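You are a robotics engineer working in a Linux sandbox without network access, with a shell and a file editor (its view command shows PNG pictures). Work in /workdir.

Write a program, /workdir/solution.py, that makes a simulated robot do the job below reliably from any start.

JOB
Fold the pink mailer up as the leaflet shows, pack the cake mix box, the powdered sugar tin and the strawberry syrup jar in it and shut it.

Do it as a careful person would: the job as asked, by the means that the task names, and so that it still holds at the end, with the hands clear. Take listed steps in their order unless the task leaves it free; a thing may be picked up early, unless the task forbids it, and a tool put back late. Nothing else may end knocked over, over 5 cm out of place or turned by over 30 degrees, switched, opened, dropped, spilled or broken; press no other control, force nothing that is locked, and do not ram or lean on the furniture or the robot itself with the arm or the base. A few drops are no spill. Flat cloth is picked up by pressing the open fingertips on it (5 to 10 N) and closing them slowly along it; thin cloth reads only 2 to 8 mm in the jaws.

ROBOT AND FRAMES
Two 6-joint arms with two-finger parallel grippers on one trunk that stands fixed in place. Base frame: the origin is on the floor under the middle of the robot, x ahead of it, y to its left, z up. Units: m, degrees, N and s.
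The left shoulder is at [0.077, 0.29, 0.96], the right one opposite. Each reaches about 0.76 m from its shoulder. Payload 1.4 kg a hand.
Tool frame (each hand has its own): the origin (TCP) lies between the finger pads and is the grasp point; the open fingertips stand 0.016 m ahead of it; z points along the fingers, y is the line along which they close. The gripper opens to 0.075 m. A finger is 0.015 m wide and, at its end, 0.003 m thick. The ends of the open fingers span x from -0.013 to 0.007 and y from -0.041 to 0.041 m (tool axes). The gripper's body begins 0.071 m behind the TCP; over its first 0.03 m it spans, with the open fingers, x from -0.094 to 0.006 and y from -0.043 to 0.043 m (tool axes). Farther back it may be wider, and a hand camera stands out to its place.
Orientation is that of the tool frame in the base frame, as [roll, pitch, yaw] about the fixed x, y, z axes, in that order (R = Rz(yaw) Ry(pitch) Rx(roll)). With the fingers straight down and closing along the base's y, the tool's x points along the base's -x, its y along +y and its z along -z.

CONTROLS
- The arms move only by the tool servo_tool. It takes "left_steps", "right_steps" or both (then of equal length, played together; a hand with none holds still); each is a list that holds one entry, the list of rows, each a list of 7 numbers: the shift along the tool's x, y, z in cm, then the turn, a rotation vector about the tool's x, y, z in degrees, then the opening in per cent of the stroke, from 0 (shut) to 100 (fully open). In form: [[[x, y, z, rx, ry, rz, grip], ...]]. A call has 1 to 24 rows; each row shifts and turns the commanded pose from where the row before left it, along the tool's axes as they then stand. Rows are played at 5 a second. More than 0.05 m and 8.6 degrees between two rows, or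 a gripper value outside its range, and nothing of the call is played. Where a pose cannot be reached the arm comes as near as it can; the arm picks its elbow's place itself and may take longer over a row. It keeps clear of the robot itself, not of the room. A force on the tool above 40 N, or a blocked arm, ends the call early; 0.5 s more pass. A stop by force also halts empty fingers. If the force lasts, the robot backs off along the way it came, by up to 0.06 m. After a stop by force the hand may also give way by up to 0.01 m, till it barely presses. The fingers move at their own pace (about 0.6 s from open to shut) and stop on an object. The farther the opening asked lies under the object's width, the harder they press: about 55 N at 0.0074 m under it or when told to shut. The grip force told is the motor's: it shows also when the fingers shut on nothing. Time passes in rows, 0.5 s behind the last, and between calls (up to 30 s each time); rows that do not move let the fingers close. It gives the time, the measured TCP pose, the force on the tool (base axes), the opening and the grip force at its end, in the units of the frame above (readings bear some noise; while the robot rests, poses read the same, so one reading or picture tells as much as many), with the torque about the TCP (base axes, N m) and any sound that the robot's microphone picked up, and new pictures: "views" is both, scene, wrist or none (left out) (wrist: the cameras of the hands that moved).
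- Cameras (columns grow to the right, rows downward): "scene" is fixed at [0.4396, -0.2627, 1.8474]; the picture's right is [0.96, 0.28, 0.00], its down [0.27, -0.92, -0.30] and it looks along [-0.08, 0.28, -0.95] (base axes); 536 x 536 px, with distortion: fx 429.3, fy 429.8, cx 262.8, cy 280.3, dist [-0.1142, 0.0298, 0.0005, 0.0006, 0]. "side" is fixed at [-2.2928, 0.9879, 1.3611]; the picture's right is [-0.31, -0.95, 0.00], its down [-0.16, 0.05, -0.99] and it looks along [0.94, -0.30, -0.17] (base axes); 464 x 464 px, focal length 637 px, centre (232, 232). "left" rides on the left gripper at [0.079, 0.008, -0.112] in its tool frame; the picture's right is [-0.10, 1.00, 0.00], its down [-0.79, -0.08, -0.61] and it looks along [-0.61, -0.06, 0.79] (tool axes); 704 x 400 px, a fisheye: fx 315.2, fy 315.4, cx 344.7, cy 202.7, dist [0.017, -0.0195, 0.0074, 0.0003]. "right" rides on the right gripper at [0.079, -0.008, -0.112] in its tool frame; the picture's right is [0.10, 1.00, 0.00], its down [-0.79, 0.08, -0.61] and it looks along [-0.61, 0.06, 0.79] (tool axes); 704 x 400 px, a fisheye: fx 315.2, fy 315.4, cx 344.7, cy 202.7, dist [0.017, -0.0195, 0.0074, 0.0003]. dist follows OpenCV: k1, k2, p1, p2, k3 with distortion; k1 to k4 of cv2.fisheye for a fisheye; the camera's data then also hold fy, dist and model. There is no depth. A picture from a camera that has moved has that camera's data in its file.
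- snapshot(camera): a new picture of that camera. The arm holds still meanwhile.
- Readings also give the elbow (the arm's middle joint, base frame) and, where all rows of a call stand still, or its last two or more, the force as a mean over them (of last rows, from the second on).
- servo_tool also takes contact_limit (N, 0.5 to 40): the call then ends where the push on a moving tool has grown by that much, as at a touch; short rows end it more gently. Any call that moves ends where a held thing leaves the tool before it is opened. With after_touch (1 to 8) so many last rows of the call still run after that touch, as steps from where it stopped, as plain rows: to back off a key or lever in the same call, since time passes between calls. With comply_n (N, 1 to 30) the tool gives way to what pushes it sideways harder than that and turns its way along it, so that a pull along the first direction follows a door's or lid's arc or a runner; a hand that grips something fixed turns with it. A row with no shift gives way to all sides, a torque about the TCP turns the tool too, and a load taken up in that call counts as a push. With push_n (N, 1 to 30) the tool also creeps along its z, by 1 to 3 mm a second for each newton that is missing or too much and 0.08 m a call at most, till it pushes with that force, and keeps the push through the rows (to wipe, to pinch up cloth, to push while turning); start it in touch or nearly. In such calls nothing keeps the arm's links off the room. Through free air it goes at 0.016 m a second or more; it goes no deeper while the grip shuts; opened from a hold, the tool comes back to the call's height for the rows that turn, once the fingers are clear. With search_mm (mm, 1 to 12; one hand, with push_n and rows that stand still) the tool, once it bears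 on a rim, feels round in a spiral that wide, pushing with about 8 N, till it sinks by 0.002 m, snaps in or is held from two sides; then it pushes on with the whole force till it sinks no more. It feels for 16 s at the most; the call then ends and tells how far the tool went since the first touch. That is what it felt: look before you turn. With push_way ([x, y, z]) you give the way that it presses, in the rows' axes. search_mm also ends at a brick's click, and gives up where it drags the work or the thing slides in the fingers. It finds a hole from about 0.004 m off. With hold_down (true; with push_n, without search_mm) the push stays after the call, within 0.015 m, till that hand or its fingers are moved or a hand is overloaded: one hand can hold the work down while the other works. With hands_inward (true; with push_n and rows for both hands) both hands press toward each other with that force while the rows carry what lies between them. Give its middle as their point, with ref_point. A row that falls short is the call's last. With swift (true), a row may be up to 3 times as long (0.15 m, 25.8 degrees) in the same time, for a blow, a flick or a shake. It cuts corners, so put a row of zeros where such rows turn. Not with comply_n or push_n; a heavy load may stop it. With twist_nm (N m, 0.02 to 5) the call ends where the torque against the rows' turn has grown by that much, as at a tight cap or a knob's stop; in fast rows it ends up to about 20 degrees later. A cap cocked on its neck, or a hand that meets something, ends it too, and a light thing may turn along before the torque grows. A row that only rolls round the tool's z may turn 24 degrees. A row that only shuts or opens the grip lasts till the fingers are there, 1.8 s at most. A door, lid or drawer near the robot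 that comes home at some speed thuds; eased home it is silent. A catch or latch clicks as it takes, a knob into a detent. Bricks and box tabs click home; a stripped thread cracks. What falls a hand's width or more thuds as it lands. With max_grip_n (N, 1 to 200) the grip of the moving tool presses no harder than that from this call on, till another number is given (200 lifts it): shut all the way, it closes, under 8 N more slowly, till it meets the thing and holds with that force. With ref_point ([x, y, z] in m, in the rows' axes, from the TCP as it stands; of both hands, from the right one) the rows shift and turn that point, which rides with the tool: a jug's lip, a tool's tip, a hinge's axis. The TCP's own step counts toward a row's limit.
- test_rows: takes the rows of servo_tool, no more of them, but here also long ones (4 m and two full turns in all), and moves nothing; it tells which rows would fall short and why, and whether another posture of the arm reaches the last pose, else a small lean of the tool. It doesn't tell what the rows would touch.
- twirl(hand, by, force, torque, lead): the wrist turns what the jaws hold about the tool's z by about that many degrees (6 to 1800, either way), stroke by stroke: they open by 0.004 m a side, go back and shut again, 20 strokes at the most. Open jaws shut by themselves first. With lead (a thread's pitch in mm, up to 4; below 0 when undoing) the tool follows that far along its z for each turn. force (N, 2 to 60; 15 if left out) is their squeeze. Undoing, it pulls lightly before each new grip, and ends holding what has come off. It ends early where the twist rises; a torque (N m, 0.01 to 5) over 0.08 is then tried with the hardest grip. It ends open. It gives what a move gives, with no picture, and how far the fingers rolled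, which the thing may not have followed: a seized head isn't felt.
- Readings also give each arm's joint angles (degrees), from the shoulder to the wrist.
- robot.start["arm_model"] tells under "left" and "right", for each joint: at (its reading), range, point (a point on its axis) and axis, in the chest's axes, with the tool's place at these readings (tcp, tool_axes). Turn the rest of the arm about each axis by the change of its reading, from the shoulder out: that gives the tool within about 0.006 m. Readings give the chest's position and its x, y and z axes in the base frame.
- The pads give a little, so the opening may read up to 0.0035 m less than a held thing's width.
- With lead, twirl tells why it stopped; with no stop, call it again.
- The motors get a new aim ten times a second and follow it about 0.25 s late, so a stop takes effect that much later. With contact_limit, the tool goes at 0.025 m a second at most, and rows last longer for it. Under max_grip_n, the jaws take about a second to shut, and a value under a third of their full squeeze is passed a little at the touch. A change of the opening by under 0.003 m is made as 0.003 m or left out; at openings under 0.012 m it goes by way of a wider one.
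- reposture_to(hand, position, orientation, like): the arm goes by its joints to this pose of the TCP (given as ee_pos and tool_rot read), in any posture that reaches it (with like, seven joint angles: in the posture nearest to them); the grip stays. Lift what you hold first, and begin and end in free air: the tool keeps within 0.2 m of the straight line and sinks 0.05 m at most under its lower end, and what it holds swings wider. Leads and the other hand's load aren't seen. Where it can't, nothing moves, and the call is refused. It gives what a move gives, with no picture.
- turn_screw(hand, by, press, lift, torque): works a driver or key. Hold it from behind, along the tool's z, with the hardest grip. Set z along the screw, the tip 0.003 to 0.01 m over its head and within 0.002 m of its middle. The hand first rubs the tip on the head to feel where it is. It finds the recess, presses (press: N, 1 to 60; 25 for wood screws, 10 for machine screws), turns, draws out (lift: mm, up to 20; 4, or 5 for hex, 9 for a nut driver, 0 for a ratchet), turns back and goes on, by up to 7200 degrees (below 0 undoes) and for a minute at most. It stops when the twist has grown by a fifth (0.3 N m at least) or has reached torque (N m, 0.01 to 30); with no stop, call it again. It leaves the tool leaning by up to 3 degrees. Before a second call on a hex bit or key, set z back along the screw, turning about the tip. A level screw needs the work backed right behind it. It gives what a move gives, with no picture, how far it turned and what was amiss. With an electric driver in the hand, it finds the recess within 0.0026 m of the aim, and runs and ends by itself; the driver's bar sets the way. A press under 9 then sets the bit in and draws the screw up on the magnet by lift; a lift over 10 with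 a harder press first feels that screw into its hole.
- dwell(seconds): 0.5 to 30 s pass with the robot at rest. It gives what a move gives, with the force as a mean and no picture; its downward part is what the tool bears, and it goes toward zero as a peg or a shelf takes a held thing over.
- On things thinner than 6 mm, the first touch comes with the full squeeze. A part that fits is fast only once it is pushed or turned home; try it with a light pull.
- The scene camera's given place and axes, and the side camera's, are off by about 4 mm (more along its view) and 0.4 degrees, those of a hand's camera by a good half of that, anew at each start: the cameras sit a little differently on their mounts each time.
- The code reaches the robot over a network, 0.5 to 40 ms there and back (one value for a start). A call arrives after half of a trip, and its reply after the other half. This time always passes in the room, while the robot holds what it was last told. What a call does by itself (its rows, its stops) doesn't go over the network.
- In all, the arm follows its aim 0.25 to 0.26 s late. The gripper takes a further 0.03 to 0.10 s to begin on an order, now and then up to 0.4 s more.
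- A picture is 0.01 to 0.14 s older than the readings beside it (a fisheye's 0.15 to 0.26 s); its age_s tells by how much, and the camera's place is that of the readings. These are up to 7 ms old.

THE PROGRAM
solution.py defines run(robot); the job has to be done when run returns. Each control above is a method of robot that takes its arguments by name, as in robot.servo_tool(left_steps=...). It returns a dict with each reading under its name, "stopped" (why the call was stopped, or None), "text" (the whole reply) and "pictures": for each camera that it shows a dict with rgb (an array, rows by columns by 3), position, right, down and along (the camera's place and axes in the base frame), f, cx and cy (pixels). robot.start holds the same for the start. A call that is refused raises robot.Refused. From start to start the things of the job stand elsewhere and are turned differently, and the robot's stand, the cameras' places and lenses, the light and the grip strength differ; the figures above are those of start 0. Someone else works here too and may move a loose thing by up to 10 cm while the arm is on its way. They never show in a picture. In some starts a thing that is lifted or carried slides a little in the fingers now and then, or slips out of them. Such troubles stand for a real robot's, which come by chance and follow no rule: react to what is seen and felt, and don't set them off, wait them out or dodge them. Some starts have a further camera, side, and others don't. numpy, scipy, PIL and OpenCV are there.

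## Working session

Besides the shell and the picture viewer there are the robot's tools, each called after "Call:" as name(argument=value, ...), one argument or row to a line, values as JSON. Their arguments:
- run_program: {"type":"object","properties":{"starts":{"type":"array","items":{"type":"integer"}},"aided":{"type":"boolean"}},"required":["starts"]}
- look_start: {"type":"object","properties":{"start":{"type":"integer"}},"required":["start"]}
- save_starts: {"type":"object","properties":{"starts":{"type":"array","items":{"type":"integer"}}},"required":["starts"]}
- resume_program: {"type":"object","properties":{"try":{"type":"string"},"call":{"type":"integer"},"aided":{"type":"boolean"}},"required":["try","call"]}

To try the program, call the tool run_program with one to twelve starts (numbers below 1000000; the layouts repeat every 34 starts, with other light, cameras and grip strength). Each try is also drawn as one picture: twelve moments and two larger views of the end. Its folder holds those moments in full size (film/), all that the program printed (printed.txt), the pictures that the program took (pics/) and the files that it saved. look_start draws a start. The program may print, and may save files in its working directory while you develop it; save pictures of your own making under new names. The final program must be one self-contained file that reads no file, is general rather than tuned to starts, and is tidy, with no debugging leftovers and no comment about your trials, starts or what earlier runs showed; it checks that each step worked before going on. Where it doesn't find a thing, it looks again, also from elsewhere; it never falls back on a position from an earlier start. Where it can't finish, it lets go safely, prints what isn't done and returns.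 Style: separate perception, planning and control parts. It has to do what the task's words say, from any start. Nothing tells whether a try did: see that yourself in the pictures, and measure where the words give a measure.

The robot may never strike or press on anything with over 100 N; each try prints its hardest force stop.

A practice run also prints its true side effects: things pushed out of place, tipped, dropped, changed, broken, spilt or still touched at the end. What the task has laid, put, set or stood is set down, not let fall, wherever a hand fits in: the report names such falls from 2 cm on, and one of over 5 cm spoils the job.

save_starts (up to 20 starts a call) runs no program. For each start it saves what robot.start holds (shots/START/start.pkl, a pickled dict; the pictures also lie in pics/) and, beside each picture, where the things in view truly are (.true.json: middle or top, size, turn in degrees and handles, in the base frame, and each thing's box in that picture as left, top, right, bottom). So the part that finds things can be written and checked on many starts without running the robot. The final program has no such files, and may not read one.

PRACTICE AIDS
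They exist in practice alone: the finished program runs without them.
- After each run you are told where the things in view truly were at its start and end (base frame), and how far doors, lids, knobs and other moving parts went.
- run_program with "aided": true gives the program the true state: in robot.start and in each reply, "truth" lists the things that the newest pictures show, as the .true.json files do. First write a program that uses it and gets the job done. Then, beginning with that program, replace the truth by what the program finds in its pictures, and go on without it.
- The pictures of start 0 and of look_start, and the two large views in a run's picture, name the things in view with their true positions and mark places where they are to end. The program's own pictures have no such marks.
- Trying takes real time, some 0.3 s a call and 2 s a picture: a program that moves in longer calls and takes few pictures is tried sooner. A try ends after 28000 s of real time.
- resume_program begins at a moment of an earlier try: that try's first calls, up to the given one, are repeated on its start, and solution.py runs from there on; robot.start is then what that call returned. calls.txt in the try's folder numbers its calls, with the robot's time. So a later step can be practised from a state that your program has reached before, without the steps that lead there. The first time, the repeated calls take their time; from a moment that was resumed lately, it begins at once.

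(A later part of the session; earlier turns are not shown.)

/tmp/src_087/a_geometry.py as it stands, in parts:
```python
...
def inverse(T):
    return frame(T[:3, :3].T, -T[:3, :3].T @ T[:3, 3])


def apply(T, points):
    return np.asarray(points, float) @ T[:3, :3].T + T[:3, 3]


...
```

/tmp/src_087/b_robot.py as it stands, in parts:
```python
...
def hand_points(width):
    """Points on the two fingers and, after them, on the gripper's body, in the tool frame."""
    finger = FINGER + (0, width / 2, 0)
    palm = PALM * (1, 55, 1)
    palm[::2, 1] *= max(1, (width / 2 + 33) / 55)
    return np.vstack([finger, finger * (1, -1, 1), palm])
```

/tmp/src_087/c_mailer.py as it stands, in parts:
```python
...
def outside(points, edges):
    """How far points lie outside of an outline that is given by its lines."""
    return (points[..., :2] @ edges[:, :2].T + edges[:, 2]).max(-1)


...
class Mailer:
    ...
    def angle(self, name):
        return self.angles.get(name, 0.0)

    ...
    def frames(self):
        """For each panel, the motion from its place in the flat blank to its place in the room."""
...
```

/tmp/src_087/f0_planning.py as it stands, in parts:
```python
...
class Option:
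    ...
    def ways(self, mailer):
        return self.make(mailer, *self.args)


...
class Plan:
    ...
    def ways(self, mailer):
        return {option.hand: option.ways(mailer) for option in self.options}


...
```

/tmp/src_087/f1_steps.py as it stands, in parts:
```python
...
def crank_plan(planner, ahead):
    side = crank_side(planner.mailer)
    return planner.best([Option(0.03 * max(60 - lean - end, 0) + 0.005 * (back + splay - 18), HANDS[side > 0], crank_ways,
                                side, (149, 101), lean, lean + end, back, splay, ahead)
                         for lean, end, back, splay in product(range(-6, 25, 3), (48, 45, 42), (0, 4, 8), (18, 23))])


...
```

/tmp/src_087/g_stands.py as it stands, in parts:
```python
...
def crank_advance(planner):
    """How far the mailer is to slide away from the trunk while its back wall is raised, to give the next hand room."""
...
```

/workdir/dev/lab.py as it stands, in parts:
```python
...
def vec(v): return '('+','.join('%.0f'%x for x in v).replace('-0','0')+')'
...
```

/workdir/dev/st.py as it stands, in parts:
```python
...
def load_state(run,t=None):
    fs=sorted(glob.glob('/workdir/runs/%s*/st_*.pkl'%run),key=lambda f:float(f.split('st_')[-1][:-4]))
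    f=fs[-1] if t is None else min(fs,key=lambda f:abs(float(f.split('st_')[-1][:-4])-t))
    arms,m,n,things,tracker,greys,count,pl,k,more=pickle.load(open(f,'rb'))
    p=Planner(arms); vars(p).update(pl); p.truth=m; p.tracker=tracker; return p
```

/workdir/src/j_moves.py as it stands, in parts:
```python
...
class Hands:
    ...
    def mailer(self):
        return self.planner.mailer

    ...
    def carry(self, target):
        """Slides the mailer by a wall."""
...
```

```bash
cd /workdir; sed -n 244,320p src/f1_steps.py; cat dev/lab.py | head -150
```

```text
        lift += [pushing(wall, start + more, *rest) for wall, more, *rest in [
            (72, 21, 41, 26, 40, (1.3, 0.2)), (48, 10, 38, 33, 30, (0.3, -0.3)), (46, 10, radius - 3, 35, 30, (0.2, -1)), (70, 15, radius - 3, 27, 44, (1.4, -0.4)),
            (86, 17, radius - 2, 20, 56, (1.9, -1)), (90, 35, radius - 1, 18, 58, (2.8, -3))]]
        lift = [lift[0].moved(E, y=-50, z=50), lift[0].moved(E, y=-16)] + lift
    else:
        lift = [pushing(first + part * (90 - first), start + more, radius, 20, 56, force)
                for part, more, force in [(0, 0, (0, 0)), (0.4, 4, (0.9, -0.6)), (0.8, 9, (1.6, -1.3)), (1, 13, (2.4, -2.2))]]
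        lift = [lift[0].moved(E, y=-25, z=55), lift[0].moved(E, y=-10, z=10)] + lift
    top = lift[-1].angles[rim] + lift[-1].angles[inner]
    lift += [pushing(90, *more) for more in [(75, radius, 15, 56, (2.3, -3.8)), (95, radius, 14, 48, (1.8, -4)), (103, radius, 14, 37, (1.2, -4.5))]
             if more[0] > top + 5]
    close = []
    for t, (top, r, back, force) in zip(np.linspace(0, 1, 5), [(115, 0, 10, (1, -5)), (135, 2, 4, (0.6, -5)), (148, 8, 0, (0.3, -4)),
                                                               (156, 20, 0, (0, -2)), (160, 33, 0, (0, -1))]):
        angles = state(90, top)
        point = spot(angles, radius + r) * (1 - t, 1, 1) + (t * side * 10, 0, 0)
        w = way(E, point, camera, (lean + t * (-side * WALL_LEAN - lean), -back), point[1] + 4.5, finger, angles=angles,
                touch=touch + (('front ear', side), ('back ear', side), 'palm'))
        close.append(w.pressing(E, (0, *force)))
    return lift + close + [astride(mailer, side, 18, 13), astride(mailer, side, 13, 15, 22, 6)]


def astride(mailer, side, height, width, press=0, cant=0):
    """Jaws on both faces of a rolled side, leaning clear of the lid. From low enough the palm bears on the rim;
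    a hand that is canted about it pushes the inner wall's foot outward."""
    angles = {('outer', side): 90, ('rim', side): 90, ('inner', side): 90}
    w = way(mailer.pose, (side * 104.5, 10, height), -90, (0, -WALL_LEAN), width, angles=angles,
            touch=(*angles, ('front ear', side), ('back ear', side), 'palm'))
    w.pose = w.pose @ about(rx(-cant * side * np.sign(w.pose[:3, 1] @ mailer.pose[:3, 0])), HEEL)
    return w.pressing(mailer.pose, (0.65 * side * cant, 0, -press), HEEL) if press else w


def seat_ways(mailer, side):
    down = astride(mailer, side, 20, 44)
    return [down.moved(down.pose, z=-85), down]


def seat_plan(planner, side):
    return planner.best([Option(0, HANDS[side > 0], seat_ways, side)])


def roll_plan(planner, side):
    return planner.best([Option(0.02 * (32 - lean) + 0.01 * (35 - tilt) - 0.004 * along, HANDS[side > 0], roll_ways,
                                side, side * along, 90 + side * 90, -side * lean, tilt)
                         for along, lean, tilt in product((0, -12), (18, 25, 32), (35, 28))])


# Where the goods stand in the box, and how far the hand leans away from the lid to set them there.
PLACES = {'tin': ((32, 28), (38, 42)), 'cake': ((-32, 4), (26, 32)), 'jar': ((37, -28), (21, 26))}
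WEIGHT = {'cake': 1.9, 'tin': 0.8, 'jar': 1.0}       # N


SHY = 16        # a light touch on the open lid would tip the box over


def grasp_of(good, lean, tilt=0, skew=0):
    """Open jaws round a good that stands at the origin, across its width."""
    F = frame(rz(skew) @ ry(tilt), (0, 0, good.size[2] - np.interp(lean, [45, 60], [17, 13])))
    return way(F, (0, 1.5 + lean / 7, 0), -90, (0, -lean), min(OPEN, good.size[0] + 22), touch=(good.name, 'board'), room=6)


def set_at(grasp, pose, **changes):
    return replace(grasp, pose=pose @ grasp.pose, **changes)


def take_ways(grasp, source):
    down = set_at(grasp, source, shy=SHY)
    return [down.moved(down.pose, z=-15).moved(source, z=50), down]


def pack_ways(mailer, good, lean, spin, skew):
    """Take a good from where it stands, and set it in its place in the box."""
    grasp, target = grasp_of(good, lean), mailer.pose @ frame(rz(skew), (*PLACES[good.name][0], CARD))
    put = set_at(grasp, target, width=good.size[0] + 7, room=1, touch=tuple(PLACES))
    return take_ways(grasp, good.pose @ frame(rz(spin))) + [put.moved(target, y=-20, z=100), put.moved(target, y=-3, z=45), put]


import sys,os,pickle,glob,time,traceback
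sys.path[:0]=['/workdir/dev','/workdir/tools']
for f in sorted(glob.glob('/workdir/src/*.py')): exec(compile(open(f).read(),f,'exec'))
from PIL import Image
np.set_printoptions(precision=1,suppress=True,linewidth=190)
TN={'front wall':'front','back wall':'back','lid':'lid','front flap':'flap','flap':'flap','lid flap':'flap','tuck flap':'flap'}
for s_,n_ in((1,'right'),(-1,'left')):
    for a_,b_ in(('front ear',)*2,('back ear',)*2,('outer wall','outer'),('wall top','rim'),('inner wall','inner'),('lid wing','wing'),('wing','wing')): TN[n_+' '+a_]=(b_,s_)
def vec(v): return '('+','.join('%.0f'%x for x in v).replace('-0','0')+')'
def short(n): return n[:2] if isinstance(n,str) else 'lr'[n[1]>0]+'.'+''.join(w[:2] for w in n[0].split())
def true_mailer(things,old=None):
    T={t['name'].replace('pink mailer ',''):t for t in things}; ang=dict(old.angles) if old else {}
    for k,t in T.items():
        if 'now' in t: ang[TN[k]]=t['now']
    A=[];B=[]
    for k,v in{'front wall':(0,-66.5),'back wall':(0,66.5),'right outer wall':(108.2,0),'left outer wall':(-108.2,0),'pink mailer':(0,0)}.items():
        if k in T: A.append(v); B.append(np.array(T[k].get('pivot',T[k]['centre'])[:2])*1000)
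    if len(A)<2: return Mailer(old.pose,ang) if old else None
    A=np.array(A);B=np.array(B);a=A-A.mean(0);b=B-B.mean(0)
    th=np.degrees(np.arctan2((a[:,0]*b[:,1]-a[:,1]*b[:,0]).sum(),(a*b).sum()))
    return Mailer(frame(rz(th),[*(B.mean(0)-rz(th)[:2,:2]@A.mean(0)),740]),ang)
def describe(m): return 'M(%.0f,%.0f,%.1f) '%(*m.pose[:2,3],heading(m.pose))+' '.join('%s=%.0f'%(short(k),v) for k,v in m.angles.items() if abs(v)>1.5)
class Tap:
    """wraps robot: keeps truth, numbers calls, saves pictures with state"""
    def __init__(s,robot): s.r=robot; s.start=robot.start; s.Refused=robot.Refused; s.m=None; s.n=s.m_n=0; s.things={}; s.rig=None; s.note(robot.start)
    def note(s,r):
        if 't' in r: s.last=r
        if r.get('truth'):
            s.m=true_mailer(r['truth'],s.m); s.things.update({t['name']:t for t in r['truth']})
    def __getattr__(s,k):
        def f(**a):
            r=getattr(s.r,k)(**a); s.n+=1; s.m_n=s.n if k=='servo_tool' else s.m_n; s.note(r) if k!='test_rows' else 0
            if k=='test_rows' and 'row ' in r['text'][6:] and 'short' in r['text']: print('!?',s.last['t'],*[l[:1]+' '+l[l.find('(row'):][:85] for l in r['text'].split('\n') if 'short' in l])
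            if k!='test_rows':
                if r['stopped'] or 'short' in r['text']: print('!!',r['t'],(r['stopped'] or '').split(';')[0][11:],*[l[-75:] for l in r['text'].split('\n') if 'short' in l])
            for l in r['text'].split('\n'):
                if any(k in l.lower() for k in('sound','hear','click','thud','microph')): print('    %.1f'%s.last['t'],k[:4],l)
            return r
        return f
class LabEyes(Eyes):
    def view(s,hand,picture=None):
        picture=picture or s.rig.picture(hand); v=Eyes.view(s,hand,picture); s.count=getattr(s,'count',0)+1; v.tag='%03d%s'%(s.count,hand[0]); t=s.rig.robot
        pickle.dump((picture,s.rig.arms,hand,s.greys[hand],s.tracker.state,s.tracker.cov,t.m,t.things,s.planner.blocks),open('v_%s.pkl'%v.tag,'wb')); return v
    def tell(s,tag,views,ok,before):
        m,t=s.planner.mailer,s.rig.robot.m; o=[]; c=place_of(m.pose)-before
        sup=[(v.tag,*s.tracker.support([v])) for v in views]; o+=['%s:%d/%d'%x for x in sup if not ok or x[1]<.8*x[2] or x[2]<40]
        if np.abs(c*(1,1,2)).max()>7: o.append('c'+vec(c))
        if t:
            d=place_of(m.pose)-place_of(t.pose)
            if np.abs((d-getattr(s,'d',99))*(1,1,2)).max()>4: s.d=d; o.append('d'+vec(d))
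            e={n:m.angle(n)-t.angle(n) for n in NAMES[1:]}
            for k in SIDES: e['inner',k]+=e.pop(('rim',k))
            o+=['%s%+.0f'%(short(n),x) for n,x in e.items() if abs(x)>2.5+2*(kind(n)=='inner')]
        news=s.job.news(None if t else m)
        if o or news or not ok: print('  ',views[0].tag[:3],'' if ok else 'FAILED',*o,'|',news)
    def follow(s,views,loose=()):
        b=place_of(s.planner.mailer.pose); ok=Eyes.follow(s,views,loose); s.tell('look',views,ok,b); return ok
    def discover(s,views):
        b=place_of(s.planner.mailer.pose); ok=Eyes.discover(s,views); s.tell('discover',views,ok,b); return ok
    def find(s,block,views,*a):
        b=place_of(block.pose); q=Eyes.find(s,block,views,*a); t=[t for n,t in s.rig.robot.things.items() if block.name in n.split() and 'centre' in t]
        print('   find',block.name,views[-1].tag,'%.2f'%q,vec(np.r_[place_of(block.pose),block.pose[2,3]-740]),*['d'+vec(block.pose[:2,3]-1000*np.array(t['centre'][:2])) for t in t[:1]]); return q
class Lab(Job):
    def __init__(s,robot,run=None,call=0,stop=99,probe=True):
        sys.stdout=open('log.txt','w',buffering=1); s.robot=Tap(robot); s.stop,s.probe,s.seen,s.first,s.clock=stop,probe,[],0,time.process_time()
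        Job.__init__(s,Rig(s.robot)); s.eyes=LabEyes(s.rig,s.planner); s.eyes.job=s; s.rig.trace=lambda h,x: s.note('  x'+vec(x),s.mailer.pose,h,truth=s.probe>1)
        if run:
            t=robot.start['t']; f=min(glob.glob('/workdir/runs/%s*/st_*.pkl'%run),key=lambda f:abs(float(f.split('st_')[-1][:-4])-t))
            arms,s.robot.m,s.robot.n,s.robot.things,s.eyes.tracker,s.eyes.greys,s.eyes.count,pl,s.first,more=pickle.load(open(f,'rb')); print('resume',t,f[-13:],'step',s.first)
            s.robot.n=s.robot.m_n=call or s.robot.n; s.eyes.tracker.locked=getattr(s.eyes.tracker,'locked',set()); s.arms.update(arms); vars(s.planner).update(pl); vars(s).update(more); s.eyes.publish()
    def save(s):
        pickle.dump((s.arms,s.robot.m,s.robot.m_n,s.robot.things,s.eyes.tracker,s.eyes.greys,getattr(s.eyes,'count',0),{k:v for k,v in vars(s.planner).items() if k!='arms'},s.k,
                     {k:v for k,v in vars(s).items() if k in('home',)}),open('st_%.1f.pkl'%s.robot.last['t'],'wb'))
    def begin(s,k,step,args):
        s.k=k; s.save(); print('== %d %s%s t=%.0f call %d cpu %.0f'%(k,step.__name__,args,s.robot.last['t'],s.robot.m_n,time.process_time()-s.clock))
        if k>=s.stop: raise SystemExit
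    def attempt(s,move,*a):
        s.save(); print(' -%d'%s.robot.m_n,end=''); return Job.attempt(s,move,*a)
    def play(s):
        try: s.work(s.first)
        except SystemExit: pass
        except Exception: print(traceback.format_exc()[-900:])
        print('END t=%.0f'%s.robot.last['t'],describe(s.robot.m) if s.robot.m else '')
    def news(s,m=None):
        m=m or s.robot.m; o=[]; seen=s.seen=s.seen or {'p':0}
        if np.abs((place_of(m.pose)-seen['p'])*(1,1,2)).max()>3.5: seen['p']=place_of(m.pose); o.append('M'+vec(seen['p']))
        for n in NAMES[1:]:
            if abs(m.angle(n)-seen.get(n,0))>1.6: seen[n]=m.angle(n); o.append('%s=%.0f'%(short(n),seen[n]))
        return ' '.join(o)
    def note(s,tag,*a,truth=0):
        if not a or isinstance(a[0],Way): return print(' ',tag,' || '.join(show(s.planner,w) for w in a))
        if truth and s.probe and s.robot.m: s.robot.snapshot(camera='scene')
        if s.probe>2: print('pic',s.robot.n+1); s.robot.snapshot(camera=a[1])
        F,o=a[0],''
        for h in a[1:]:
            r=s.arms[h]; o+=' %s e%s F%s w%.1f g%.0f'%(h[0].upper(),vec(-r.miss()@F[:3,:3]),vec(r.force@F[:3,:3]),r.width,s.robot.last[h+'_grip_force'])
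        print('    ',tag,o,'|',s.news() if s.robot.m else '',*(['%.1f/%.1f/%.1f'%(s.robot.m.angle(('outer',k)),s.robot.m.angle(('rim',k)),sum(s.robot.m.angle((n,k)) for n in('outer','rim','inner'))) for k in [SIDES[HANDS.index(a[1])]*-1]] if truth>1 and s.robot.m else []))
def load_view(f):
    pic,arms,hand,greys,state,cov,m,things,blocks=pickle.load(open(f,'rb')); tr=Tracker(); tr.state,tr.cov=state,cov
    v=View(pic,arms[hand],arms[OTHER[hand]],np.median(greys,axis=0) if len(greys)>4 else None); v.pic=pic; v.things=things; v.blocks=blocks; return v,tr,m
def guarded(f):
    def run(robot):
        try: f(robot)
        except Exception: print(traceback.format_exc()[-700:])
    return run
def fake(x,y,yaw,angles={}):
    arms={}
    for h in HANDS:
        T=PARKED[h].pose; arms[h]=Arm(h,{h+'_tool_rot':Rotation.from_matrix(T[:3,:3]).as_euler('xyz',degrees=True),h+'_ee_pos':T[:3,3]/1000,h+'_force':[0,0,0],h+'_gripper_width':0})
    p=Planner(arms); p.mailer=Mailer(frame(rz(yaw),(x,y,740)),dict(angles)); return p
def show(p,w):
    T=inverse(p.mailer.pose)@w.pose; z=-T[:3,2]; t=np.degrees(np.arccos(z[2])); return '%s cam%.0f lean%s'%(vec(apply(T,w.at)),heading(T),vec(z[:2]/max(np.hypot(*z[:2]),1e-9)*t))
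def why(p,hand,ways):
    """worst joint room, plate gap and nearest panel"""
    o=[]
    for i,w in enumerate(ways):
        st=Stance(p.arms[hand],w); q=np.degrees(p.arms[hand].joints(w.pose)[0]); m=p.mailer.bent(w.angles)
        c=st.clearance(m,p.blocks,w.touch,1); who=''
        if c<12:
            hp=hand_points(w.width); pts=np.vstack([apply(w.pose,hp),st.true[HAND_BALLS:]]); rad=np.r_[np.zeros(len(hp)),RADII[HAND_BALLS:]]; b=(1e9,'')
            for k,(n,F) in enumerate(m.frames().items()):
                l=apply(inverse(F),pts); g=np.hypot((l[:,:2]@EDGES[k][:,:2].T+EDGES[k][:,2]).max(1).clip(0),l[:,2]-1.5)-rad
                if n in w.touch or (w.touch and F[2,2]>.99 and abs(F[2,3]-740)<10): g[:2*len(FINGER)]=1e9
                j=g.argmin(); b=min(b,(g[j],short(n)+':'+(str(hp[j].astype(int).tolist()).replace(' ','') if j<len(hp) else 'B%d'%(j-len(hp)+HAND_BALLS))))
            who='%.0f'%c+(b[1] if b[0]-3<c+.5 else 'table')
        j=np.minimum(q-np.degrees(LOW),np.degrees(HIGH)-q).argmin()
        e=('j%d=%.0f/r%.0f'%(j,q[j],st.room) if st.room<7 else 'plate%.1f'%st.ease() if st.ease()<1 else '')
        if e or who: o.append('%d[%s %s]'%(i,e,who))
    return ' '.join(o)
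def why2(p,hand,ways,other):
    b=Stance(p.arms[OTHER[hand]],other); o=[]
    for i,w in enumerate(ways):
        a=Stance(p.arms[hand],w); g=np.minimum(cdist(a.read,b.read),cdist(a.true,b.true))-RADII[:,None]-RADII
        if g.min()<12: o.append('%d[%.0f %d-%d]'%(i,g.min(),*np.unravel_index(g.argmin(),g.shape)))
    return ' '.join(o)
```

```bash
cd /workdir; for r in 088_start217 088_start192 088_start191 088_start228 088_start210 088_start213 088_start227 088_start229 088_start211 088_start218 088_start189; do echo "#### $r"; awk '/^== 8 /{f=1} /^== 9 /{f=0} f' runs/$r/log.txt | grep -v '^   [0-9][0-9][0-9] ' | cut -c1-170 | head -24; done
```

```text
#### 088_start217
== 8 raise_back[] t=426 call 413 cpu 61
 -413  crankL 0.06 (-106,102,44) cam-90 lean(0,24)
     gripped  L e(1,7,1) F(0,3,0) w2 | 
     cranked  L e(-4,12,7) F(0,-1,4) w2 | M(373,188,-86) ba=65 l.baea=71
     stop  L e(1,14,18) F(-4,-4,20) w5 | ba=70 l.baea=74
     held  L e(6,14,18) F(-2,-1,17) w2 | M(359,199,-97) l.baea=83
Stopped: the back wall does not stand. Not done: raising the back wall, rolling a side in, packing the goods, folding a wing, shutting the lid, putting the board back
END t=474 M(345,196,-96.0) ba=30 fr=85 r.baea=91 r.frea=91 l.baea=84 l.frea=90 r.in=19 l.in=20
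#### 088_start192
== 8 raise_back[] t=406 call 409 cpu 50
 -409  crankL 0.23 (-107,103,44) cam-90 lean(0,6)
     gripped  L e(1,1,1) F(0,-3,0) w2 | l.baea=90
     cranked  L e(-4,4,0) F(-1,-2,6) w2 | M(411,130,-101) ba=52 l.baea=69
     stop  L e(1,16,18) F(-1,-1,15) w7 | M(407,130,-100) ba=60
     held  L e(7,15,19) F(0,-1,14) w2 | M(379,171,-124) ba=63 l.baea=91
!! 440.5 row 17 (left hand): the force on the tool passed its limit at 51 N (the readings are from after the stop)
Stopped: stopped in row 17 (left hand): the force on the tool passed its limit at 51 N (the readings are from after the stop); the commanded pose is now the measured one.
REALIGN left True (np.float64(7.9264712869317995), np.float64(2.808137675187179))
END t=448 M(384,169,-120.7) r.frea=91 fr=91 r.in=18 r.baea=88 ba=22 l.frea=93 l.baea=87 l.in=18
#### 088_start191
== 8 raise_back[] t=396 call 391 cpu 57
 -391  crankL 0.46 (-106,103,44) cam-90 lean(0,12)
     gripped  L e(0,1,-2) F(0,-4,1) w2 | 
     cranked  L e(-6,4,-1) F(0,-2,6) w2 | M(406,116,-90) ba=58 l.baea=69
     stop  L e(-3,-12,-7) F(0,0,14) w3 | M(401,117,-89) ba=92
     held  L e(-3,-12,-7) F(-1,-2,15) w2 | 
431 s: done with raising the back wall, crank
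#### 088_start228
== 8 raise_back[] t=384 call 369 cpu 66
 -369  crankL 0.40 (-107,103,44) cam-90 lean(0,18)
     gripped  L e(-1,1,1) F(1,-2,0) w2 | l.baea=89
     cranked  L e(-4,7,3) F(1,-2,6) w2 | M(389,102,-93) ba=56 l.baea=71
     stop  L e(-2,-8,-6) F(0,-1,14) w3 | ba=92
     held  L e(-2,-8,-6) F(-1,-1,14) w2 | 
414 s: done with raising the back wall, crank
#### 088_start210
== 8 raise_back[] t=471 call 440 cpu 93
 -440  crankL 0.49 (-107,102,44) cam-90 lean(0,18)
     gripped  L e(1,1,1) F(-1,-2,1) w2 | l.baea=89
     cranked  L e(-1,6,4) F(-1,-2,7) w2 | M(376,217,-99) ba=54 l.baea=74
     stop  L e(-2,-14,-9) F(-1,2,6) w3 | ba=92 l.frea=99 l.baea=77
     held  L e(-2,-14,-9) F(-1,1,6) w2 | 
499 s: done with raising the back wall, crank
#### 088_start213
== 8 raise_back[] t=421 call 393 cpu 71
 -393  crankL 0.41 (-106,102,45) cam-90 lean(0,12)
     gripped  L e(0,-2,2) F(0,1,0) w2 | l.baea=89
     cranked  L e(-5,8,3) F(2,-1,6) w2 | M(382,224,-96) ba=50 l.baea=73
     stop  L e(-2,-13,-11) F(1,2,5) w3 | ba=92 l.frea=94 l.baea=76
     held  L e(-2,-13,-11) F(-1,0,6) w2 | 
452 s: done with raising the back wall, crank
#### 088_start227
== 8 raise_back[] t=424 call 427 cpu 56
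 -427  crankL 0.43 (-106,103,44) cam-90 lean(0,12)
     gripped  L e(-1,0,0) F(0,-3,1) w2 | 
     cranked  L e(-4,4,-2) F(1,-1,4) w2 | M(407,116,-87) ba=60 l.baea=68
     stop  L e(-3,-10,-6) F(-1,0,14) w3 | M(403,116,-86) ba=92
     held  L e(-3,-9,-6) F(-1,-1,15) w2 | 
453 s: done with raising the back wall, crank
#### 088_start229
== 8 raise_back[] t=494 call 504 cpu 63
 -504  crankL 0.20 (-106,102,44) cam-90 lean(0,9)
     gripped  L e(0,0,0) F(-1,1,0) w2 | l.baea=90
     cranked  L e(-7,6,0) F(-1,-1,5) w2 | M(388,156,-91) ba=54 l.baea=70
     stop  L e(-2,-10,-7) F(-1,3,10) w3 | M(383,156,-91) ba=92
     held  L e(-2,-10,-7) F(0,1,10) w2 | 
524 s: done with raising the back wall, crank
#### 088_start211
== 8 raise_back[] t=365 call 364 cpu 51
  stand crank (400,170,-75) 0.10 
 -364  carryL 1.00 (0,-69,45) cam180 lean(0,-4)
 -383  crankL 0.20 (-106,102,44) cam-90 lean(0,15)
     gripped  L e(0,1,1) F(0,-5,1) w2 | l.baea=90
     cranked  L e(0,2,1) F(0,-3,8) w2 | M(404,182,-75) ba=58 l.baea=67
     stop  L e(-1,-18,-12) F(0,1,12) w3 | M(399,180,-74) ba=92
     held  L e(-2,-18,-12) F(-1,0,12) w2 | 
416 s: done with raising the back wall, carry, crank
#### 088_start218
== 8 raise_back[] t=386 call 390 cpu 56
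 -390  crankL 0.41 (-105,102,44) cam-90 lean(0,12)
     gripped  L e(-1,0,-2) F(0,4,0) w2 | 
     cranked  L e(-6,3,-3) F(-1,-2,6) w2 | M(400,157,-90) ba=60 l.baea=69
     stop  L e(-2,-14,-8) F(0,1,12) w3 | M(391,156,-90) ba=92
     held  L e(-2,-14,-8) F(0,1,12) w2 | 
418 s: done with raising the back wall, crank
#### 088_start189
== 8 raise_back[] t=397 call 397 cpu 50
  stand crank (350,145,-90) 0.10 
 -397  carryL 1.00 (0,-70,45) cam180 lean(0,-4)
  stand crank (350,145,-90) 0.10 
 -422  carryL 1.00 (0,-70,45) cam180 lean(0,-5)
 -447  crankL 0.34 (-105,103,44) cam-90 lean(0,15)
     gripped  L e(0,-2,-1) F(0,3,1) w2 | l.baea=90
     cranked  L e(-8,6,-5) F(0,-2,5) w2 | M(416,159,-92) ba=60 l.baea=70
     stop  L e(-4,-5,-10) F(0,0,13) w3 | M(411,160,-91) ba=92
     held  L e(-4,-5,-10) F(-2,-1,16) w2 | 
471 s: done with raising the back wall, carry, carry, crank
```

```bash
cd /workdir; cat dev/st.py; sed -n 1,175p src/f0_planning.py
```

```text
from lab import *
def load_state(run,t=None):
    fs=sorted(glob.glob('/workdir/runs/%s*/st_*.pkl'%run),key=lambda f:float(f.split('st_')[-1][:-4]))
    f=fs[-1] if t is None else min(fs,key=lambda f:abs(float(f.split('st_')[-1][:-4])-t))
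    arms,m,n,things,tracker,greys,count,pl,k,more=pickle.load(open(f,'rb'))
    p=Planner(arms); vars(p).update(pl); p.truth=m; p.tracker=tracker; return p
# ---------------------------------------------------------------------------------------------
# Planning: poses, clearance, routes
# ---------------------------------------------------------------------------------------------

@dataclass
class Way:
    """A waypoint of one hand."""
    pose: np.ndarray
    width: float = 0
    force: np.ndarray = field(default_factory=lambda: np.zeros(3))     # pressed on the world, base axes
    at: np.ndarray = field(default_factory=tip)                        # where it acts, tool frame
    angles: dict = field(default_factory=dict)                         # creases as they then stand
    touch: tuple = ()                                                  # panels that the fingers may meet
    room: float = 12                                                   # the clearance that is ample here
    shy: float = 0                                                     # how much more is kept to the open lid
    carry: np.ndarray = field(default_factory=lambda: np.eye(4))       # how the mailer has then been moved

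    def moved(self, F, x=0, y=0, z=0):
        """The same waypoint, shifted along the axes of frame F and without force."""
        return replace(self, pose=shift(*F[:3, :3] @ (x, y, z)) @ self.pose, force=np.zeros(3))

    def pressing(self, F, force, at=None):
        return replace(self, force=F[:3, :3] @ np.array(force, float), at=self.at if at is None else at)


def blend_ways(a, b, t):
    return replace(b, pose=blend(a.pose, b.pose, t), width=a.width + (b.width - a.width) * t,
                   force=a.force + (b.force - a.force) * t, at=a.at + (b.at - a.at) * t)


def way(F, point, camera, lean=(0, 0), width=0, finger=0, **more):
    """Fingers down at a point of frame F. The camera lies toward the heading `camera`, and the hand's
    top leans by `lean` toward x and y. `finger` picks the tip that is placed: 1, -1, or 0 for the middle."""
    at = tip(finger * width / 2)
    R = turn((-lean[1], lean[0], 0)) @ rz(camera + 180) @ DOWN
    return Way(F @ frame(R, np.array(point) - R @ at), width, at=at, **more)


class Stance:
    """An arm at a waypoint, with what is needed to measure its clearance."""

    def __init__(self, arm, w):
        (q, self.room), self.mount = arm.joints(w.pose), MOUNT[arm.hand]
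        self.pose, self.width, self.load, self.spare = w.pose, w.width, arm.load, max(w.room - 12, 0) / 2
        self.true = balls(links(arm.hand, q + arm.offsets), w.width) + arm.base_error
        if w.force.any():
            q = q + arm.torques(q, w) / STIFFNESS
            self.room = min(self.room, room_of(q) + 2)
        self.read = balls(links(arm.hand, q), w.width)

    def ease(self):
        """Room to the joint limits and to the robot's body: 1 is ample, 0 is none."""
        return min(self.room / 7, self.body_room())

    def body_room(self):
        """Room to the trunk's plate and to the arm's own foot."""
        over = np.concatenate([self.read, self.true])[:, ::2] - (160, 868)
        plate = np.where(over.max(1) > 0, np.hypot(*np.maximum(over, 0).T), over.max(1)) - np.tile(RADII, 2)
        foot = np.linalg.norm((self.read - self.mount).clip((-np.inf, -np.inf, 20)) - (0, 0, 20), axis=1) - RADII
        return min((plate.min() + 4) / 14, (foot[:HAND_BALLS + 5].min() - 55) / 20)

    def clearance(self, mailer, blocks=(), touch=(), wanted=12, shy=0):
        """Room to the table, the mailer and the blocks, in parts of what is wanted. An upright lid counts as `shy` mm thicker."""
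        hand = hand_points(self.width)
        points = np.vstack([apply(self.pose, np.vstack([hand, self.load])), self.true[HAND_BALLS:]])
        radii = np.r_[np.zeros(len(hand) + len(self.load)), RADII[HAND_BALLS:]]
        frames = np.array(list(mailer.frames().values()) + [b.pose for b in blocks])
        edges = np.concatenate([EDGES] + [[b.edges] for b in blocks])
        middle, half = np.array([(CARD / 2, 0)] * len(EDGES) + [(b.size[2] / 2,) * 2 for b in blocks]).T[:, :, None]
        local = (points - frames[:, None, :3, 3]) @ frames[:, :3, :3]
        beside = (local[..., :2] @ edges[..., :2].transpose(0, 2, 1) + edges[:, None, :, 2]).max(-1)
        gaps = np.hypot(beside.clip(0), (np.abs(local[..., 2] - middle) - half).clip(0)) - radii
        gaps[LID_PANELS] -= shy * (mailer.angle('back') > 45)
        height = points[:, 2] - radii - TABLE - CARD
        if touch:
            fingers = np.arange(len(points)) < (len(hand) if 'palm' in touch else 2 * len(FINGER))
            flat = (frames[:, 2, 2] > 0.99) & (np.abs(frames[:, 2, 3] - TABLE) < 10)
            met = [i for i, name in enumerate(NAMES + [b.name for b in blocks]) if name in touch or (flat[i] and name in PANELS)]
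            gaps[np.ix_(met, fingers)] = np.inf
            height[fingers] += np.where(hand[fingers[:len(hand)], 2] > -20, np.inf, 4)
        return min(gaps.min() - 3, height.min()) / wanted


def arms_gap(one, other):
    """Room between stances of the two arms, as the controller reckons it and as it truly is."""
    least = np.inf
    for side in ('read', 'true'):
        a, b = (np.vstack([getattr(s, side) for s in stances]) for stances in (one, other))
        least = min(least, (cdist(a, b) - np.tile(RADII, len(one))[:, None] - np.tile(RADII, len(other))).min())
    return (least + 3 - one[0].spare - other[0].spare) / 15


PARKED = {hand: way(np.eye(4), (250, 400 * s, 980), 180 + 20 * s) for hand, s in zip(HANDS, SIDES)}


class Option:
    """One way of making a move: its cost, the hand, and how its waypoints follow from the mailer."""

    whim = 0.0      # how much chance adds to the costs, so that a move that has failed is made in another way
    random = np.random.default_rng(0)

    def __init__(self, cost, hand, make, *args):
        self.cost, self.hand, self.make, self.args = cost + Option.whim * Option.random.random(), hand, make, args

    def ways(self, mailer):
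        return self.make(mailer, *self.args)


@dataclass
class Plan:
    """The options that were chosen, one a hand. Its value is the room that they leave, less their cost."""
    value: float
    options: tuple = ()

    def ways(self, mailer):
        return {option.hand: option.ways(mailer) for option in self.options}


class Planner:
    """Rates and chooses ways for the arms among the mailer and the blocks."""

    def __init__(self, arms):
        self.arms = arms
        self.mailer = None
        self.blocks = []
        self.table = None       # lines round the part of the table that things were seen to stand on
        self.keeper = None      # the hand that keeps hold of the mailer
        self.floor = -0.6       # the least value of a plan

    def block(self, name):
        for block in self.blocks:
            if block.name == name:
                return block
        raise Trouble(f'the {name} was not found')

    def supposing(self, **changes):
        planner = copy(self)
        vars(planner).update(changes)
        return planner

    def rate(self, hand, ways, beat=-np.inf):
        """The least room along the waypoints (1 at most), and their stances. Gives up below `beat`."""
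        stances, worst = [], 1.0
        for w in ways:
            stances.append(Stance(self.arms[hand], w))
            worst = min(worst, stances[-1].ease())
            if worst <= beat:
                return worst, stances
        for w, stance in zip(ways, stances):
            mailer = Mailer(w.carry @ self.mailer.pose, {**self.mailer.angles, **w.angles})
            worst = min(worst, stance.clearance(mailer, self.blocks, w.touch, w.room, w.shy))
            if worst <= beat:
                break
        return worst, stances

    def best(self, options, beside=(), floor=None, rated=None):
        """The plan of the best option. `beside` are stances of the other arm; `rated` keeps ratings from call to call."""
        plan = Plan(self.floor if floor is None else floor)
        if self.keeper and not beside:
            beside = [Stance(self.arms[self.keeper], self.arms[self.keeper].goal)]
        for option in sorted(options, key=lambda o: o.cost):
            if 1 - option.cost <= plan.value:
                break
            if option.hand == self.keeper:
                continue
            if rated is None:
                room, stances = self.rate(option.hand, option.ways(self.mailer), plan.value + option.cost)
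            else:
                if option not in rated:
                    rated[option] = self.rate(option.hand, option.ways(self.mailer), plan.value + option.cost)
                room, stances = rated[option]
            if beside and room - option.cost > plan.value:
                room = min(room, arms_gap(stances, beside))
            if room - option.cost > plan.value:
                plan = Plan(room - option.cost, (option,))
```

```bash
cd /workdir; sed -n 175,280p src/f0_planning.py; grep -n "FINGER" -A3 src/b_robot.py | head -50; ls runs/088_start217/ | head -30; sed -n 1,3p runs/088_start217/calls.txt; tail -25 runs/088_start217/calls.txt | cut -c1-150
```

```text
                plan = Plan(room - option.cost, (option,))
        return plan

    def best_pair(self, workers, helpers):
        """The plan of the best of the workers' options together with one of the helpers' for the other hand."""
        ranked, rated, plan = [], {}, Plan(self.floor)
        for option in workers:
            room, stances = self.rate(option.hand, option.ways(self.mailer), self.floor + option.cost)
            ranked.append((room - option.cost, option, stances))
        for own, option, stances in sorted(ranked, key=lambda r: -r[0]):
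            if own <= plan.value:
                break
            helps = self.best([o for o in helpers if o.hand != option.hand], stances, plan.value, rated)
            if helps.options:
                plan = Plan(min(own, helps.value), (option, *helps.options))
        return plan

    def route(self, goals, attempt=0):
        """Waypoints that take the hands in `goals` there through free air: hand -> list, of equal lengths; or None."""
        rng = np.random.default_rng(attempt)
        for extra, wanted in ((0, 20), (4, 14)) if attempt == 0 else ((4, 25), (4, 14), (6, 10), (10, 6)):
            nodes = {hand: self._stops(hand, goals.get(hand), extra, rng) for hand in HANDS}
            legs = {}
            path = self._search(nodes, lambda a, b: self._free(nodes, legs, a, b, wanted))
            if path:
                return {hand: [w for a, b in zip(path, path[1:]) for w in legs[hand, a[k], b[k]][0]]
                        for k, hand in enumerate(HANDS) if hand in goals}
        return None

    def _stops(self, hand, goal, extra, rng):
        """Joint angles and widths of the start, the goal and places to pass by."""
        arm = self.arms[hand]
        ends = [arm.goal] + ([goal] if goal else [])
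        passes = []
        if goal:
            for end in ends:
                passes += [end.moved(np.eye(4), z=60), end.moved(end.pose, z=-60), end.moved(end.pose, z=-50).moved(np.eye(4), z=110)]
                folded = np.r_[arm.joints(end.pose)[0][0], arm.joints(PARKED[hand].pose)[0][1:]]
                passes.append(Way(arm.pose_at(folded), end.width))
            passes.append(replace(PARKED[hand], width=goal.width))
            for k in range(extra):
                near = blend(ends[k % 2].pose, PARKED[hand].pose, rng.uniform(0, 0.7))
                passes.append(Way(shift(*rng.normal((0, 0, 50), 50)) @ near, ends[k % 2].width))
        stops = [(*arm.joints(w.pose), w.width) for w in ends + passes]
        return [(q, width) for k, (q, room, width) in enumerate(stops) if k < len(ends) or room > 3]

    @staticmethod
    def _search(nodes, free):
        """Shortest path over pairs of stops; legs are tested only when they are about to be used."""
        Q = [np.array([q for q, _ in nodes[hand]]) for hand in HANDS]
        cost = [np.abs((q[:, None] - q) * (1, 1, 1, .6, .6, .4)).max(-1) for q in Q]
        pairs = list(product(*(range(len(q)) for q in Q)))
        goal = tuple(min(1, len(q) - 1) for q in Q)

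        def length(a, b):
            parts = [cost[k][a[k], b[k]] for k in (0, 1)]
            return max(parts) + 0.3 * min(parts) + 0.05

        queue, seen = [(0, 0, [(0, 0)])], set()
        while queue:
            _, gone, path = heappop(queue)
            if path[-1] in seen or (len(path) > 1 and not free(*path[-2:])):
                continue
            if path[-1] == goal:
                return path
            seen.add(path[-1])
            for pair in pairs:
                if pair not in seen:
                    far = gone + length(path[-1], pair)
                    heappush(queue, (far + length(pair, goal), far, path + [pair]))
        return None

    def _free(self, nodes, legs, a, b, wanted, count=12):
        for k, hand in enumerate(HANDS):
            if (hand, a[k], b[k]) not in legs:
                arm, (qa, wa), (qb, wb) = self.arms[hand], nodes[hand][a[k]], nodes[hand][b[k]]
                ways = [Way(arm.pose_at(qa + (qb - qa) * t), wa + (wb - wa) * t) for t in np.linspace(0, 1, count + 1)]
                stances = [Stance(arm, w) for w in ways]
                ends = a[k] == 0, b[k] == 1
                ok = a[k] == b[k] or (self._keeps([2 * s.ease() for s in stances], *ends) and self._clear(arm, ways, ends, wanted))
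                legs[hand, a[k], b[k]] = ways[1:], stances, ok
        (_, left, left_ok), (_, right, right_ok) = (legs[hand, a[k], b[k]] for k, hand in enumerate(HANDS))
        gaps = [arms_gap([one], [other]) * 15 / wanted for one, other in zip(left, right)] if left_ok and right_ok else None
        return bool(gaps) and self._keeps(gaps, a == (0, 0), all(k == min(1, len(nodes[hand]) - 1) for k, hand in zip(b, HANDS)))

    def _clear(self, arm, ways, ends, wanted):
        """Whether an arm keeps off the things on a leg, which is tried at short intervals."""
        length = sum(apart(a.pose, b.pose) @ np.array([1, 2]) for a, b in zip(ways, ways[1:]))
        parts = np.linspace(0, 1, 2 + int(length / 450))[1:]
        ways = ways[:1] + [blend_ways(a, b, t) for a, b in zip(ways, ways[1:]) for t in parts]
        rooms = [Stance(arm, w).clearance(self.mailer, self.blocks, (), wanted, 0.6 * wanted) for w in ways]
        return self._keeps(rooms, *ends, max(1.5, length / 110))

    @staticmethod
    def _keeps(rooms, from_start, to_goal, gain=1.5):
        """Whether a leg keeps its room. At the route's ends it may have as little as they have; it has to `gain` so much over its length."""
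        needed = np.ones(len(rooms))
        fade = np.linspace(0, gain, len(rooms))
        if from_start:
            needed = np.minimum(needed, rooms[0] - 0.1 + fade)
        if to_goal:
            needed = np.minimum(needed, rooms[-1] - 0.1 + fade[::-1])
        return bool((np.array(rooms) >= needed).all())
118:FINGER = _finger_points()
119-PALM = np.array([(x, y, z) for x in np.linspace(-94, 5, 9) for y in np.linspace(-1, 1, 9) for z in (-62, -88)])
120-
121-
--
124:    finger = FINGER + (0, width / 2, 0)
125-    palm = PALM * (1, 55, 1)
126-    palm[::2, 1] *= max(1, (width / 2 + 33) / 55)
127-    return np.vstack([finger, finger * (1, -1, 1), palm])
calls.txt
film
film.png
log.txt
pics
printed.txt
solution.py
st_0.0.pkl
st_127.3.pkl
st_154.7.pkl
st_177.5.pkl
st_207.5.pkl
st_250.9.pkl
st_272.4.pkl
st_299.8.pkl
st_318.9.pkl
st_344.5.pkl
st_368.6.pkl
st_399.8.pkl
st_425.9.pkl
st_60.5.pkl
st_79.8.pkl
st_97.6.pkl
v_001l.pkl
v_002r.pkl
v_003l.pkl
v_004r.pkl
v_005l.pkl
v_006r.pkl
v_007l.pkl
1 1.2 s test_rows
2 3.1 s servo_tool
3 3.1 s snapshot
450 453.1 s test_rows
451 454.6 s servo_tool
452 454.7 s test_rows
453 456.2 s servo_tool
454 456.2 s snapshot
455 456.5 s test_rows
456 459.2 s servo_tool
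457 459.3 s test_rows
458 461.4 s servo_tool
459 461.5 s snapshot
460 461.8 s test_rows
461 462.9 s servo_tool
462 463.0 s test_rows
463 465.1 s servo_tool
464 465.2 s snapshot
465 465.5 s test_rows
466 466.6 s servo_tool
467 466.6 s test_rows
468 467.3 s servo_tool
469 467.4 s test_rows
470 468.3 s servo_tool
471 468.3 s test_rows
472 469.8 s servo_tool
473 470.0 s test_rows
474 473.9 s servo_tool
```

```bash
cd /workdir; cat > /tmp/ck.py <<'E'
import sys; sys.path.insert(0,'/workdir/dev')
from st import *
for run,t,M,ba,e,w in [('088_start217',426,(373,188,-86),70,(1,14,18),5),('088_start192',406,(407,130,-100),60,(1,16,18),7),('088_start191',396,(401,117,-89),92,(-3,-12,-7),3),('088_start228',384,(389,102,-93),92,(-2,-8,-6),3),('088_start210',471,(376,217,-99),92,(-2,-14,-9),3),('088_start213',421,(382,224,-96),92,(-2,-13,-11),3),('088_start229',494,(383,156,-91),92,(-2,-10,-7),3)]:
    p=load_state(run,t); plan=crank_plan(p,crank_advance(p)); o=plan.options[0]; ways=o.ways(p.mailer); tm=p.truth
    print(run,'%.2f'%plan.value,o.args[2:],'frea %.0f baea %.0f back %.0f front %.0f'%(tm.angle(('front ear',-1)),tm.angle(('back ear',-1)),tm.angle('back'),tm.angle('front')))
    out=[]
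    for wy in ways[-6:]:
        m=Mailer(wy.carry@p.mailer.pose,{**tm.angles,**wy.angles}); F=m.frames()['front ear',-1]
        pts=apply(wy.pose,hand_points(3)); l=apply(inverse(F),pts); k=NAMES.index(('front ear',-1))
        g=np.hypot(outside(l,EDGES[k]).clip(0),l[:,2]-1.5)-1.5; j=g.argmin(); out.append('%.0f%s@%s'%(g[j],vec(hand_points(3)[j]),vec(apply(inverse(m.pose),pts[j]))))
    print('   ',*out)
E
python3 /tmp/ck.py; sed -n 105,120p src/b_robot.py; ls runs/088_start192/pics | tail -12
```

```text
088_start217 0.06 (24, 69, 4, 23, np.float64(50.0)) frea 90 baea 88 back -0 front 85
    24(3,-21,-28)@(-120,3,78) 24(3,-21,-28)@(-120,3,78) 19(3,-21,-28)@(-120,-3,74) 15(3,-27,-38)@(-116,-17,77) 10(3,-27,-38)@(-115,-21,73) 7(3,-31,-48)@(-112,-33,76)
088_start192 0.23 (6, 54, 4, 23, np.float64(22.02266430785943)) frea 94 baea 87 back -0 front 85
    34(3,-21,-28)@(-121,16,81) 34(3,-21,-28)@(-121,16,81) 28(3,-21,-28)@(-121,6,77) 21(3,-27,-38)@(-118,-13,79) 14(3,-31,-48)@(-116,-29,79) 7(5,-41,-62)@(-108,-49,80)
088_start191 0.46 (12, 60, 4, 23, np.float64(35.83675740650665)) frea 94 baea 88 back -0 front 85
    31(3,-21,-28)@(-121,10,80) 31(3,-21,-28)@(-121,10,80) 25(3,-21,-28)@(-120,2,75) 19(3,-27,-38)@(-118,-15,78) 14(3,-31,-48)@(-115,-30,79) 7(5,-41,-62)@(-108,-49,80)
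088_start228 0.40 (18, 63, 0, 23, np.float64(60.0)) frea 91 baea 86 back -0 front 85
    29(3,-21,-28)@(-120,9,81) 29(3,-21,-28)@(-120,9,81) 23(3,-21,-28)@(-120,1,76) 17(3,-21,-28)@(-120,-6,71) 11(3,-27,-38)@(-116,-22,72) 7(5,-41,-62)@(-108,-50,80)
088_start210 0.49 (18, 66, 4, 23, np.float64(60.0)) frea 94 baea 86 back -0 front 85
    27(3,-21,-28)@(-120,4,77) 27(3,-21,-28)@(-120,4,77) 22(3,-27,-38)@(-118,-11,81) 17(3,-27,-38)@(-117,-17,76) 13(3,-31,-48)@(-115,-31,78) 8(5,-41,-62)@(-108,-49,81)
088_start213 0.41 (12, 60, 4, 23, np.float64(60.0)) frea 91 baea 86 back -0 front 86
    28(3,-21,-28)@(-121,9,79) 28(3,-21,-28)@(-121,9,79) 22(3,-21,-28)@(-120,1,75) 17(3,-27,-38)@(-117,-15,77) 11(3,-27,-38)@(-116,-22,71) 7(3,-31,-48)@(-113,-35,72)
088_start229 0.20 (9, 57, 4, 23, np.float64(60.0)) frea 90 baea 88 back -0 front 85
    30(3,-21,-28)@(-121,12,80) 30(3,-21,-28)@(-121,12,80) 23(3,-21,-28)@(-121,3,76) 17(3,-21,-28)@(-120,-5,71) 11(3,-27,-38)@(-116,-21,72) 6(5,-41,-62)@(-108,-49,80)
    local = BALLS[:, 1:4] + np.outer(BALLS[:, 5], (0, width / 2, 0))
    return np.einsum('kij,kj->ki', F[:, :3, :3], local) + F[:, :3, 3]


def _finger_points():
    points = []
    for z in (16, 8, 0, -9, -18, -28, -38, -48, -58):
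        back = np.interp(-z, [-16, 38, 50], [-9, -57, -90])
        flare = np.interp(-z, [-16, 0, 20, 42, 58], [3, 7, 14, 28, 33])
        points += [(x, y, z) for x in np.linspace(back, 3, int((3 - back) / 12) + 1) for y in (0, flare)]
    return np.array(points)


FINGER = _finger_points()
PALM = np.array([(x, y, z) for x in np.linspace(-94, 5, 9) for y in np.linspace(-1, 1, 9) for z in (-62, -88)])

446_right.json
446_right.png
449_left.json
449_left.png
461_scene.json
461_scene.png
476_scene.json
476_scene.png
479_scene.json
479_scene.png
484_right.json
484_right.png
```

```bash
cd /workdir; cat src/d_perception.py | sed -n 1,130p
```

```text
# ---------------------------------------------------------------------------------------------
# Perception: pictures
# ---------------------------------------------------------------------------------------------

def ramp(value, low, high):
    return np.clip((value - low) / (high - low), 0, 1)


def unit(vectors):
    return vectors / (np.linalg.norm(vectors, axis=-1, keepdims=True) + 1e-9)


def read_map(image, pixels):
    """An image's values at pixels (any shape); 0 outside of it."""
    flat = np.resize(pixels.astype(np.float32), (-(-pixels[..., 0].size // 1000), 1000, 2))
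    values = cv2.remap(image, flat, None, cv2.INTER_LINEAR).reshape(-1, *image.shape[2:])
    return values[:pixels[..., 0].size].reshape(*pixels.shape[:-1], *image.shape[2:])


def find_grey(tints, start=None):
    """The tint (log of red and of blue over green) of the grey table and walls."""
    if start is None:
        magenta = tints @ (1, 0.8)
        start = np.median(tints[magenta < np.percentile(magenta, 40)], axis=0)
    for _ in range(3):
        near = np.linalg.norm(tints - start, axis=1) < 0.06
        if near.mean() > 0.03:
            start = np.median(tints[near], axis=0)
    return start


# Against the table's grey: the hue, how widely it varies, and the range of the saturation.
COLOURS = {'white': (0, 1e3, -1, .06), 'blue': (218, 16, .13, .5), 'cream': (66, 16, .15, .28), 'wood': (64, 5.5, .4, .7),
           'gold': (74.5, 4, .55, 1.1), 'red': (7, 13, .48, 3)}


class View:
    """A picture from a hand's camera, with the arm's readings and the maps that are made from it."""

    def __init__(self, picture, arm, other, grey=None):
        self.arm, self.q, self.width = arm, arm.q - arm.slack, arm.width
        u, _, vt = np.linalg.svd(np.array([picture[axis] for axis in ('right', 'down', 'along')]).T)
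        self.mount = inverse(forward(arm.hand, arm.q)) @ frame(u @ vt, 1000 * np.array(picture['position']))
        self.focal, self.centre = np.array([picture['f'], picture['fy']]), np.array([picture['cx'], picture['cy']])
        self.lens = np.r_[np.array(picture['dist'])[::-1], 1]
        rgb = cv2.GaussianBlur(picture['rgb'].astype(np.float32), (0, 0), 0.8) + 2
        self.free = self._unhidden(rgb.shape[:2], other)
        shown = (rgb[self.free > 0] if self.free.mean() > 0.02 else rgb.reshape(-1, 3))[::7]
        level = np.percentile(shown.max(-1), 80)
        bright = shown[shown[:, 1] >= 0.4 * np.percentile(shown[:, 1], 80)]
        self.grey = find_grey(np.log(bright[:, ::2] / bright[:, 1:2]), grey)
        self.rgb = rgb / (level * np.exp([self.grey[0], 0, self.grey[1]])).astype(np.float32)
        red, green, blue = self.rgb.transpose(2, 0, 1)
        magenta = np.maximum(red - green + 0.8 * (blue - green), 0)
        self.pink = ramp(magenta / (red + 0.15), 0.07, 0.19) * ramp(blue / green, 0.92, 1.0) * ramp(red / green, 3.2, 2.4)
        self.contrast = magenta / np.maximum(cv2.dilate(magenta, np.ones((9, 9))), 0.08)

    def _unhidden(self, shape, other):
        """1 where the picture shows the room, 0 where the lens ends or the robot is in the way."""
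        free = np.zeros(shape, np.float32)
        cv2.circle(free, (shape[1] // 2, shape[0] // 2), shape[1] // 2 - 12, 1, -1)
        for arm in (self.arm, other):
            for part in np.split(hand_points(arm.width), [len(FINGER), 2 * len(FINGER)]) + [arm.load]:
                self._blank(free, apply(arm.pose(), part))
        body = balls(links(other.hand, other.q + other.offsets), other.width) + other.base_error
        local = apply(inverse(self.camera()), np.vstack([body, PLATE[:, :3]]))
        for centre, far, radius in zip(self.project(local), np.linalg.norm(local, axis=1), np.r_[RADII, PLATE[:, 3]]):
            cv2.circle(free, tuple(centre.astype(int).tolist()), int(self.focal[0] * (radius + 6) / far), 0, -1)
        return free

    def _blank(self, free, points):
        local = apply(inverse(self.camera()), points)
        if (local[:, 2] > 0).any():
            hull = cv2.convexHull(self.project(local[local[:, 2] > 0]).astype(np.int32))
            cv2.fillConvexPoly(free, hull, 0)
            cv2.polylines(free, [hull], True, 0, 24)

    def without(self, mailer):
        """The same view, with the mailer blanked out."""
        view = copy(self)
        view.free = self.free.copy()
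        for k, F in enumerate(mailer.frames().values()):
            view._blank(view.free, apply(F, RIM_POINT[RIM_PANEL == k]))
        return view

    def camera(self, errors=None):
        errors = self.arm.errors if errors is None else errors
        return self.arm.pose_at(self.q, errors) @ self.mount @ frame(turn(errors[12:]), errors[9:12])

    def project(self, local):
        """Pixels of points that are given in the camera's frame."""
        radius = np.hypot(local[..., 0], local[..., 1]) + 1e-9
        angle = np.arctan2(radius, local[..., 2])
        bent = angle * np.polyval(self.lens, np.minimum(angle, 1.3) ** 2)
        return local[..., :2] * (bent / radius)[..., None] * self.focal + self.centre

    def pixels(self, points):
        return self.project(apply(inverse(self.camera()), points))

    def colour(self, name):
        """How well each pixel fits a colour."""
        if name == 'pink':
            return self.pink * self.free
        hue, spread, least, most = COLOURS[name]
        red, blue = np.log(self.rgb[..., ::2] / self.rgb[..., 1:2]).transpose(2, 0, 1)
        off, saturation = wrap(np.degrees(np.arctan2(-blue, red)) - hue), np.hypot(red, blue)
        return (np.exp(-0.5 * (off / spread) ** 2) * ramp(saturation, least - 0.4 * abs(least), least) *
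                ramp(saturation, 1.2 * most + 0.04, most) * self.free)


# ---------------------------------------------------------------------------------------------
# Perception: the mailer and the arms' errors
# ---------------------------------------------------------------------------------------------

def _rim(spacing=6):
    """Points along the panels' outlines: panel, place, direction, and whether the card is cut there."""
    rows = []
    for k, (name, panel) in enumerate(PANELS.items()):
        joined = [np.float32(p.outline) for n, p in PANELS.items() if p.parent == name or n == panel.parent]
        corners = np.array(panel.outline, float)
        corners = corners if cv2.contourArea(np.float32(corners), True) > 0 else corners[::-1]
        for a, b in zip(corners, np.roll(corners, -1, 0)):
            count, along = int(np.linalg.norm(b - a) / spacing - 0.4), unit(b - a)
            for point in np.linspace(a, b, count + 2)[1:-1]:
                beyond = tuple(point + (along[1], -along[0]))
                rows.append((k, *point, *along, all(cv2.pointPolygonTest(o, beyond, False) < 0 for o in joined)))
    rows = np.array(rows)
    return (rows[:, 0].astype(int), np.c_[rows[:, 1:3], np.full(len(rows), CARD / 2)],
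            np.c_[rows[:, 3:5], np.zeros(len(rows))], rows[:, 5] > 0)
```

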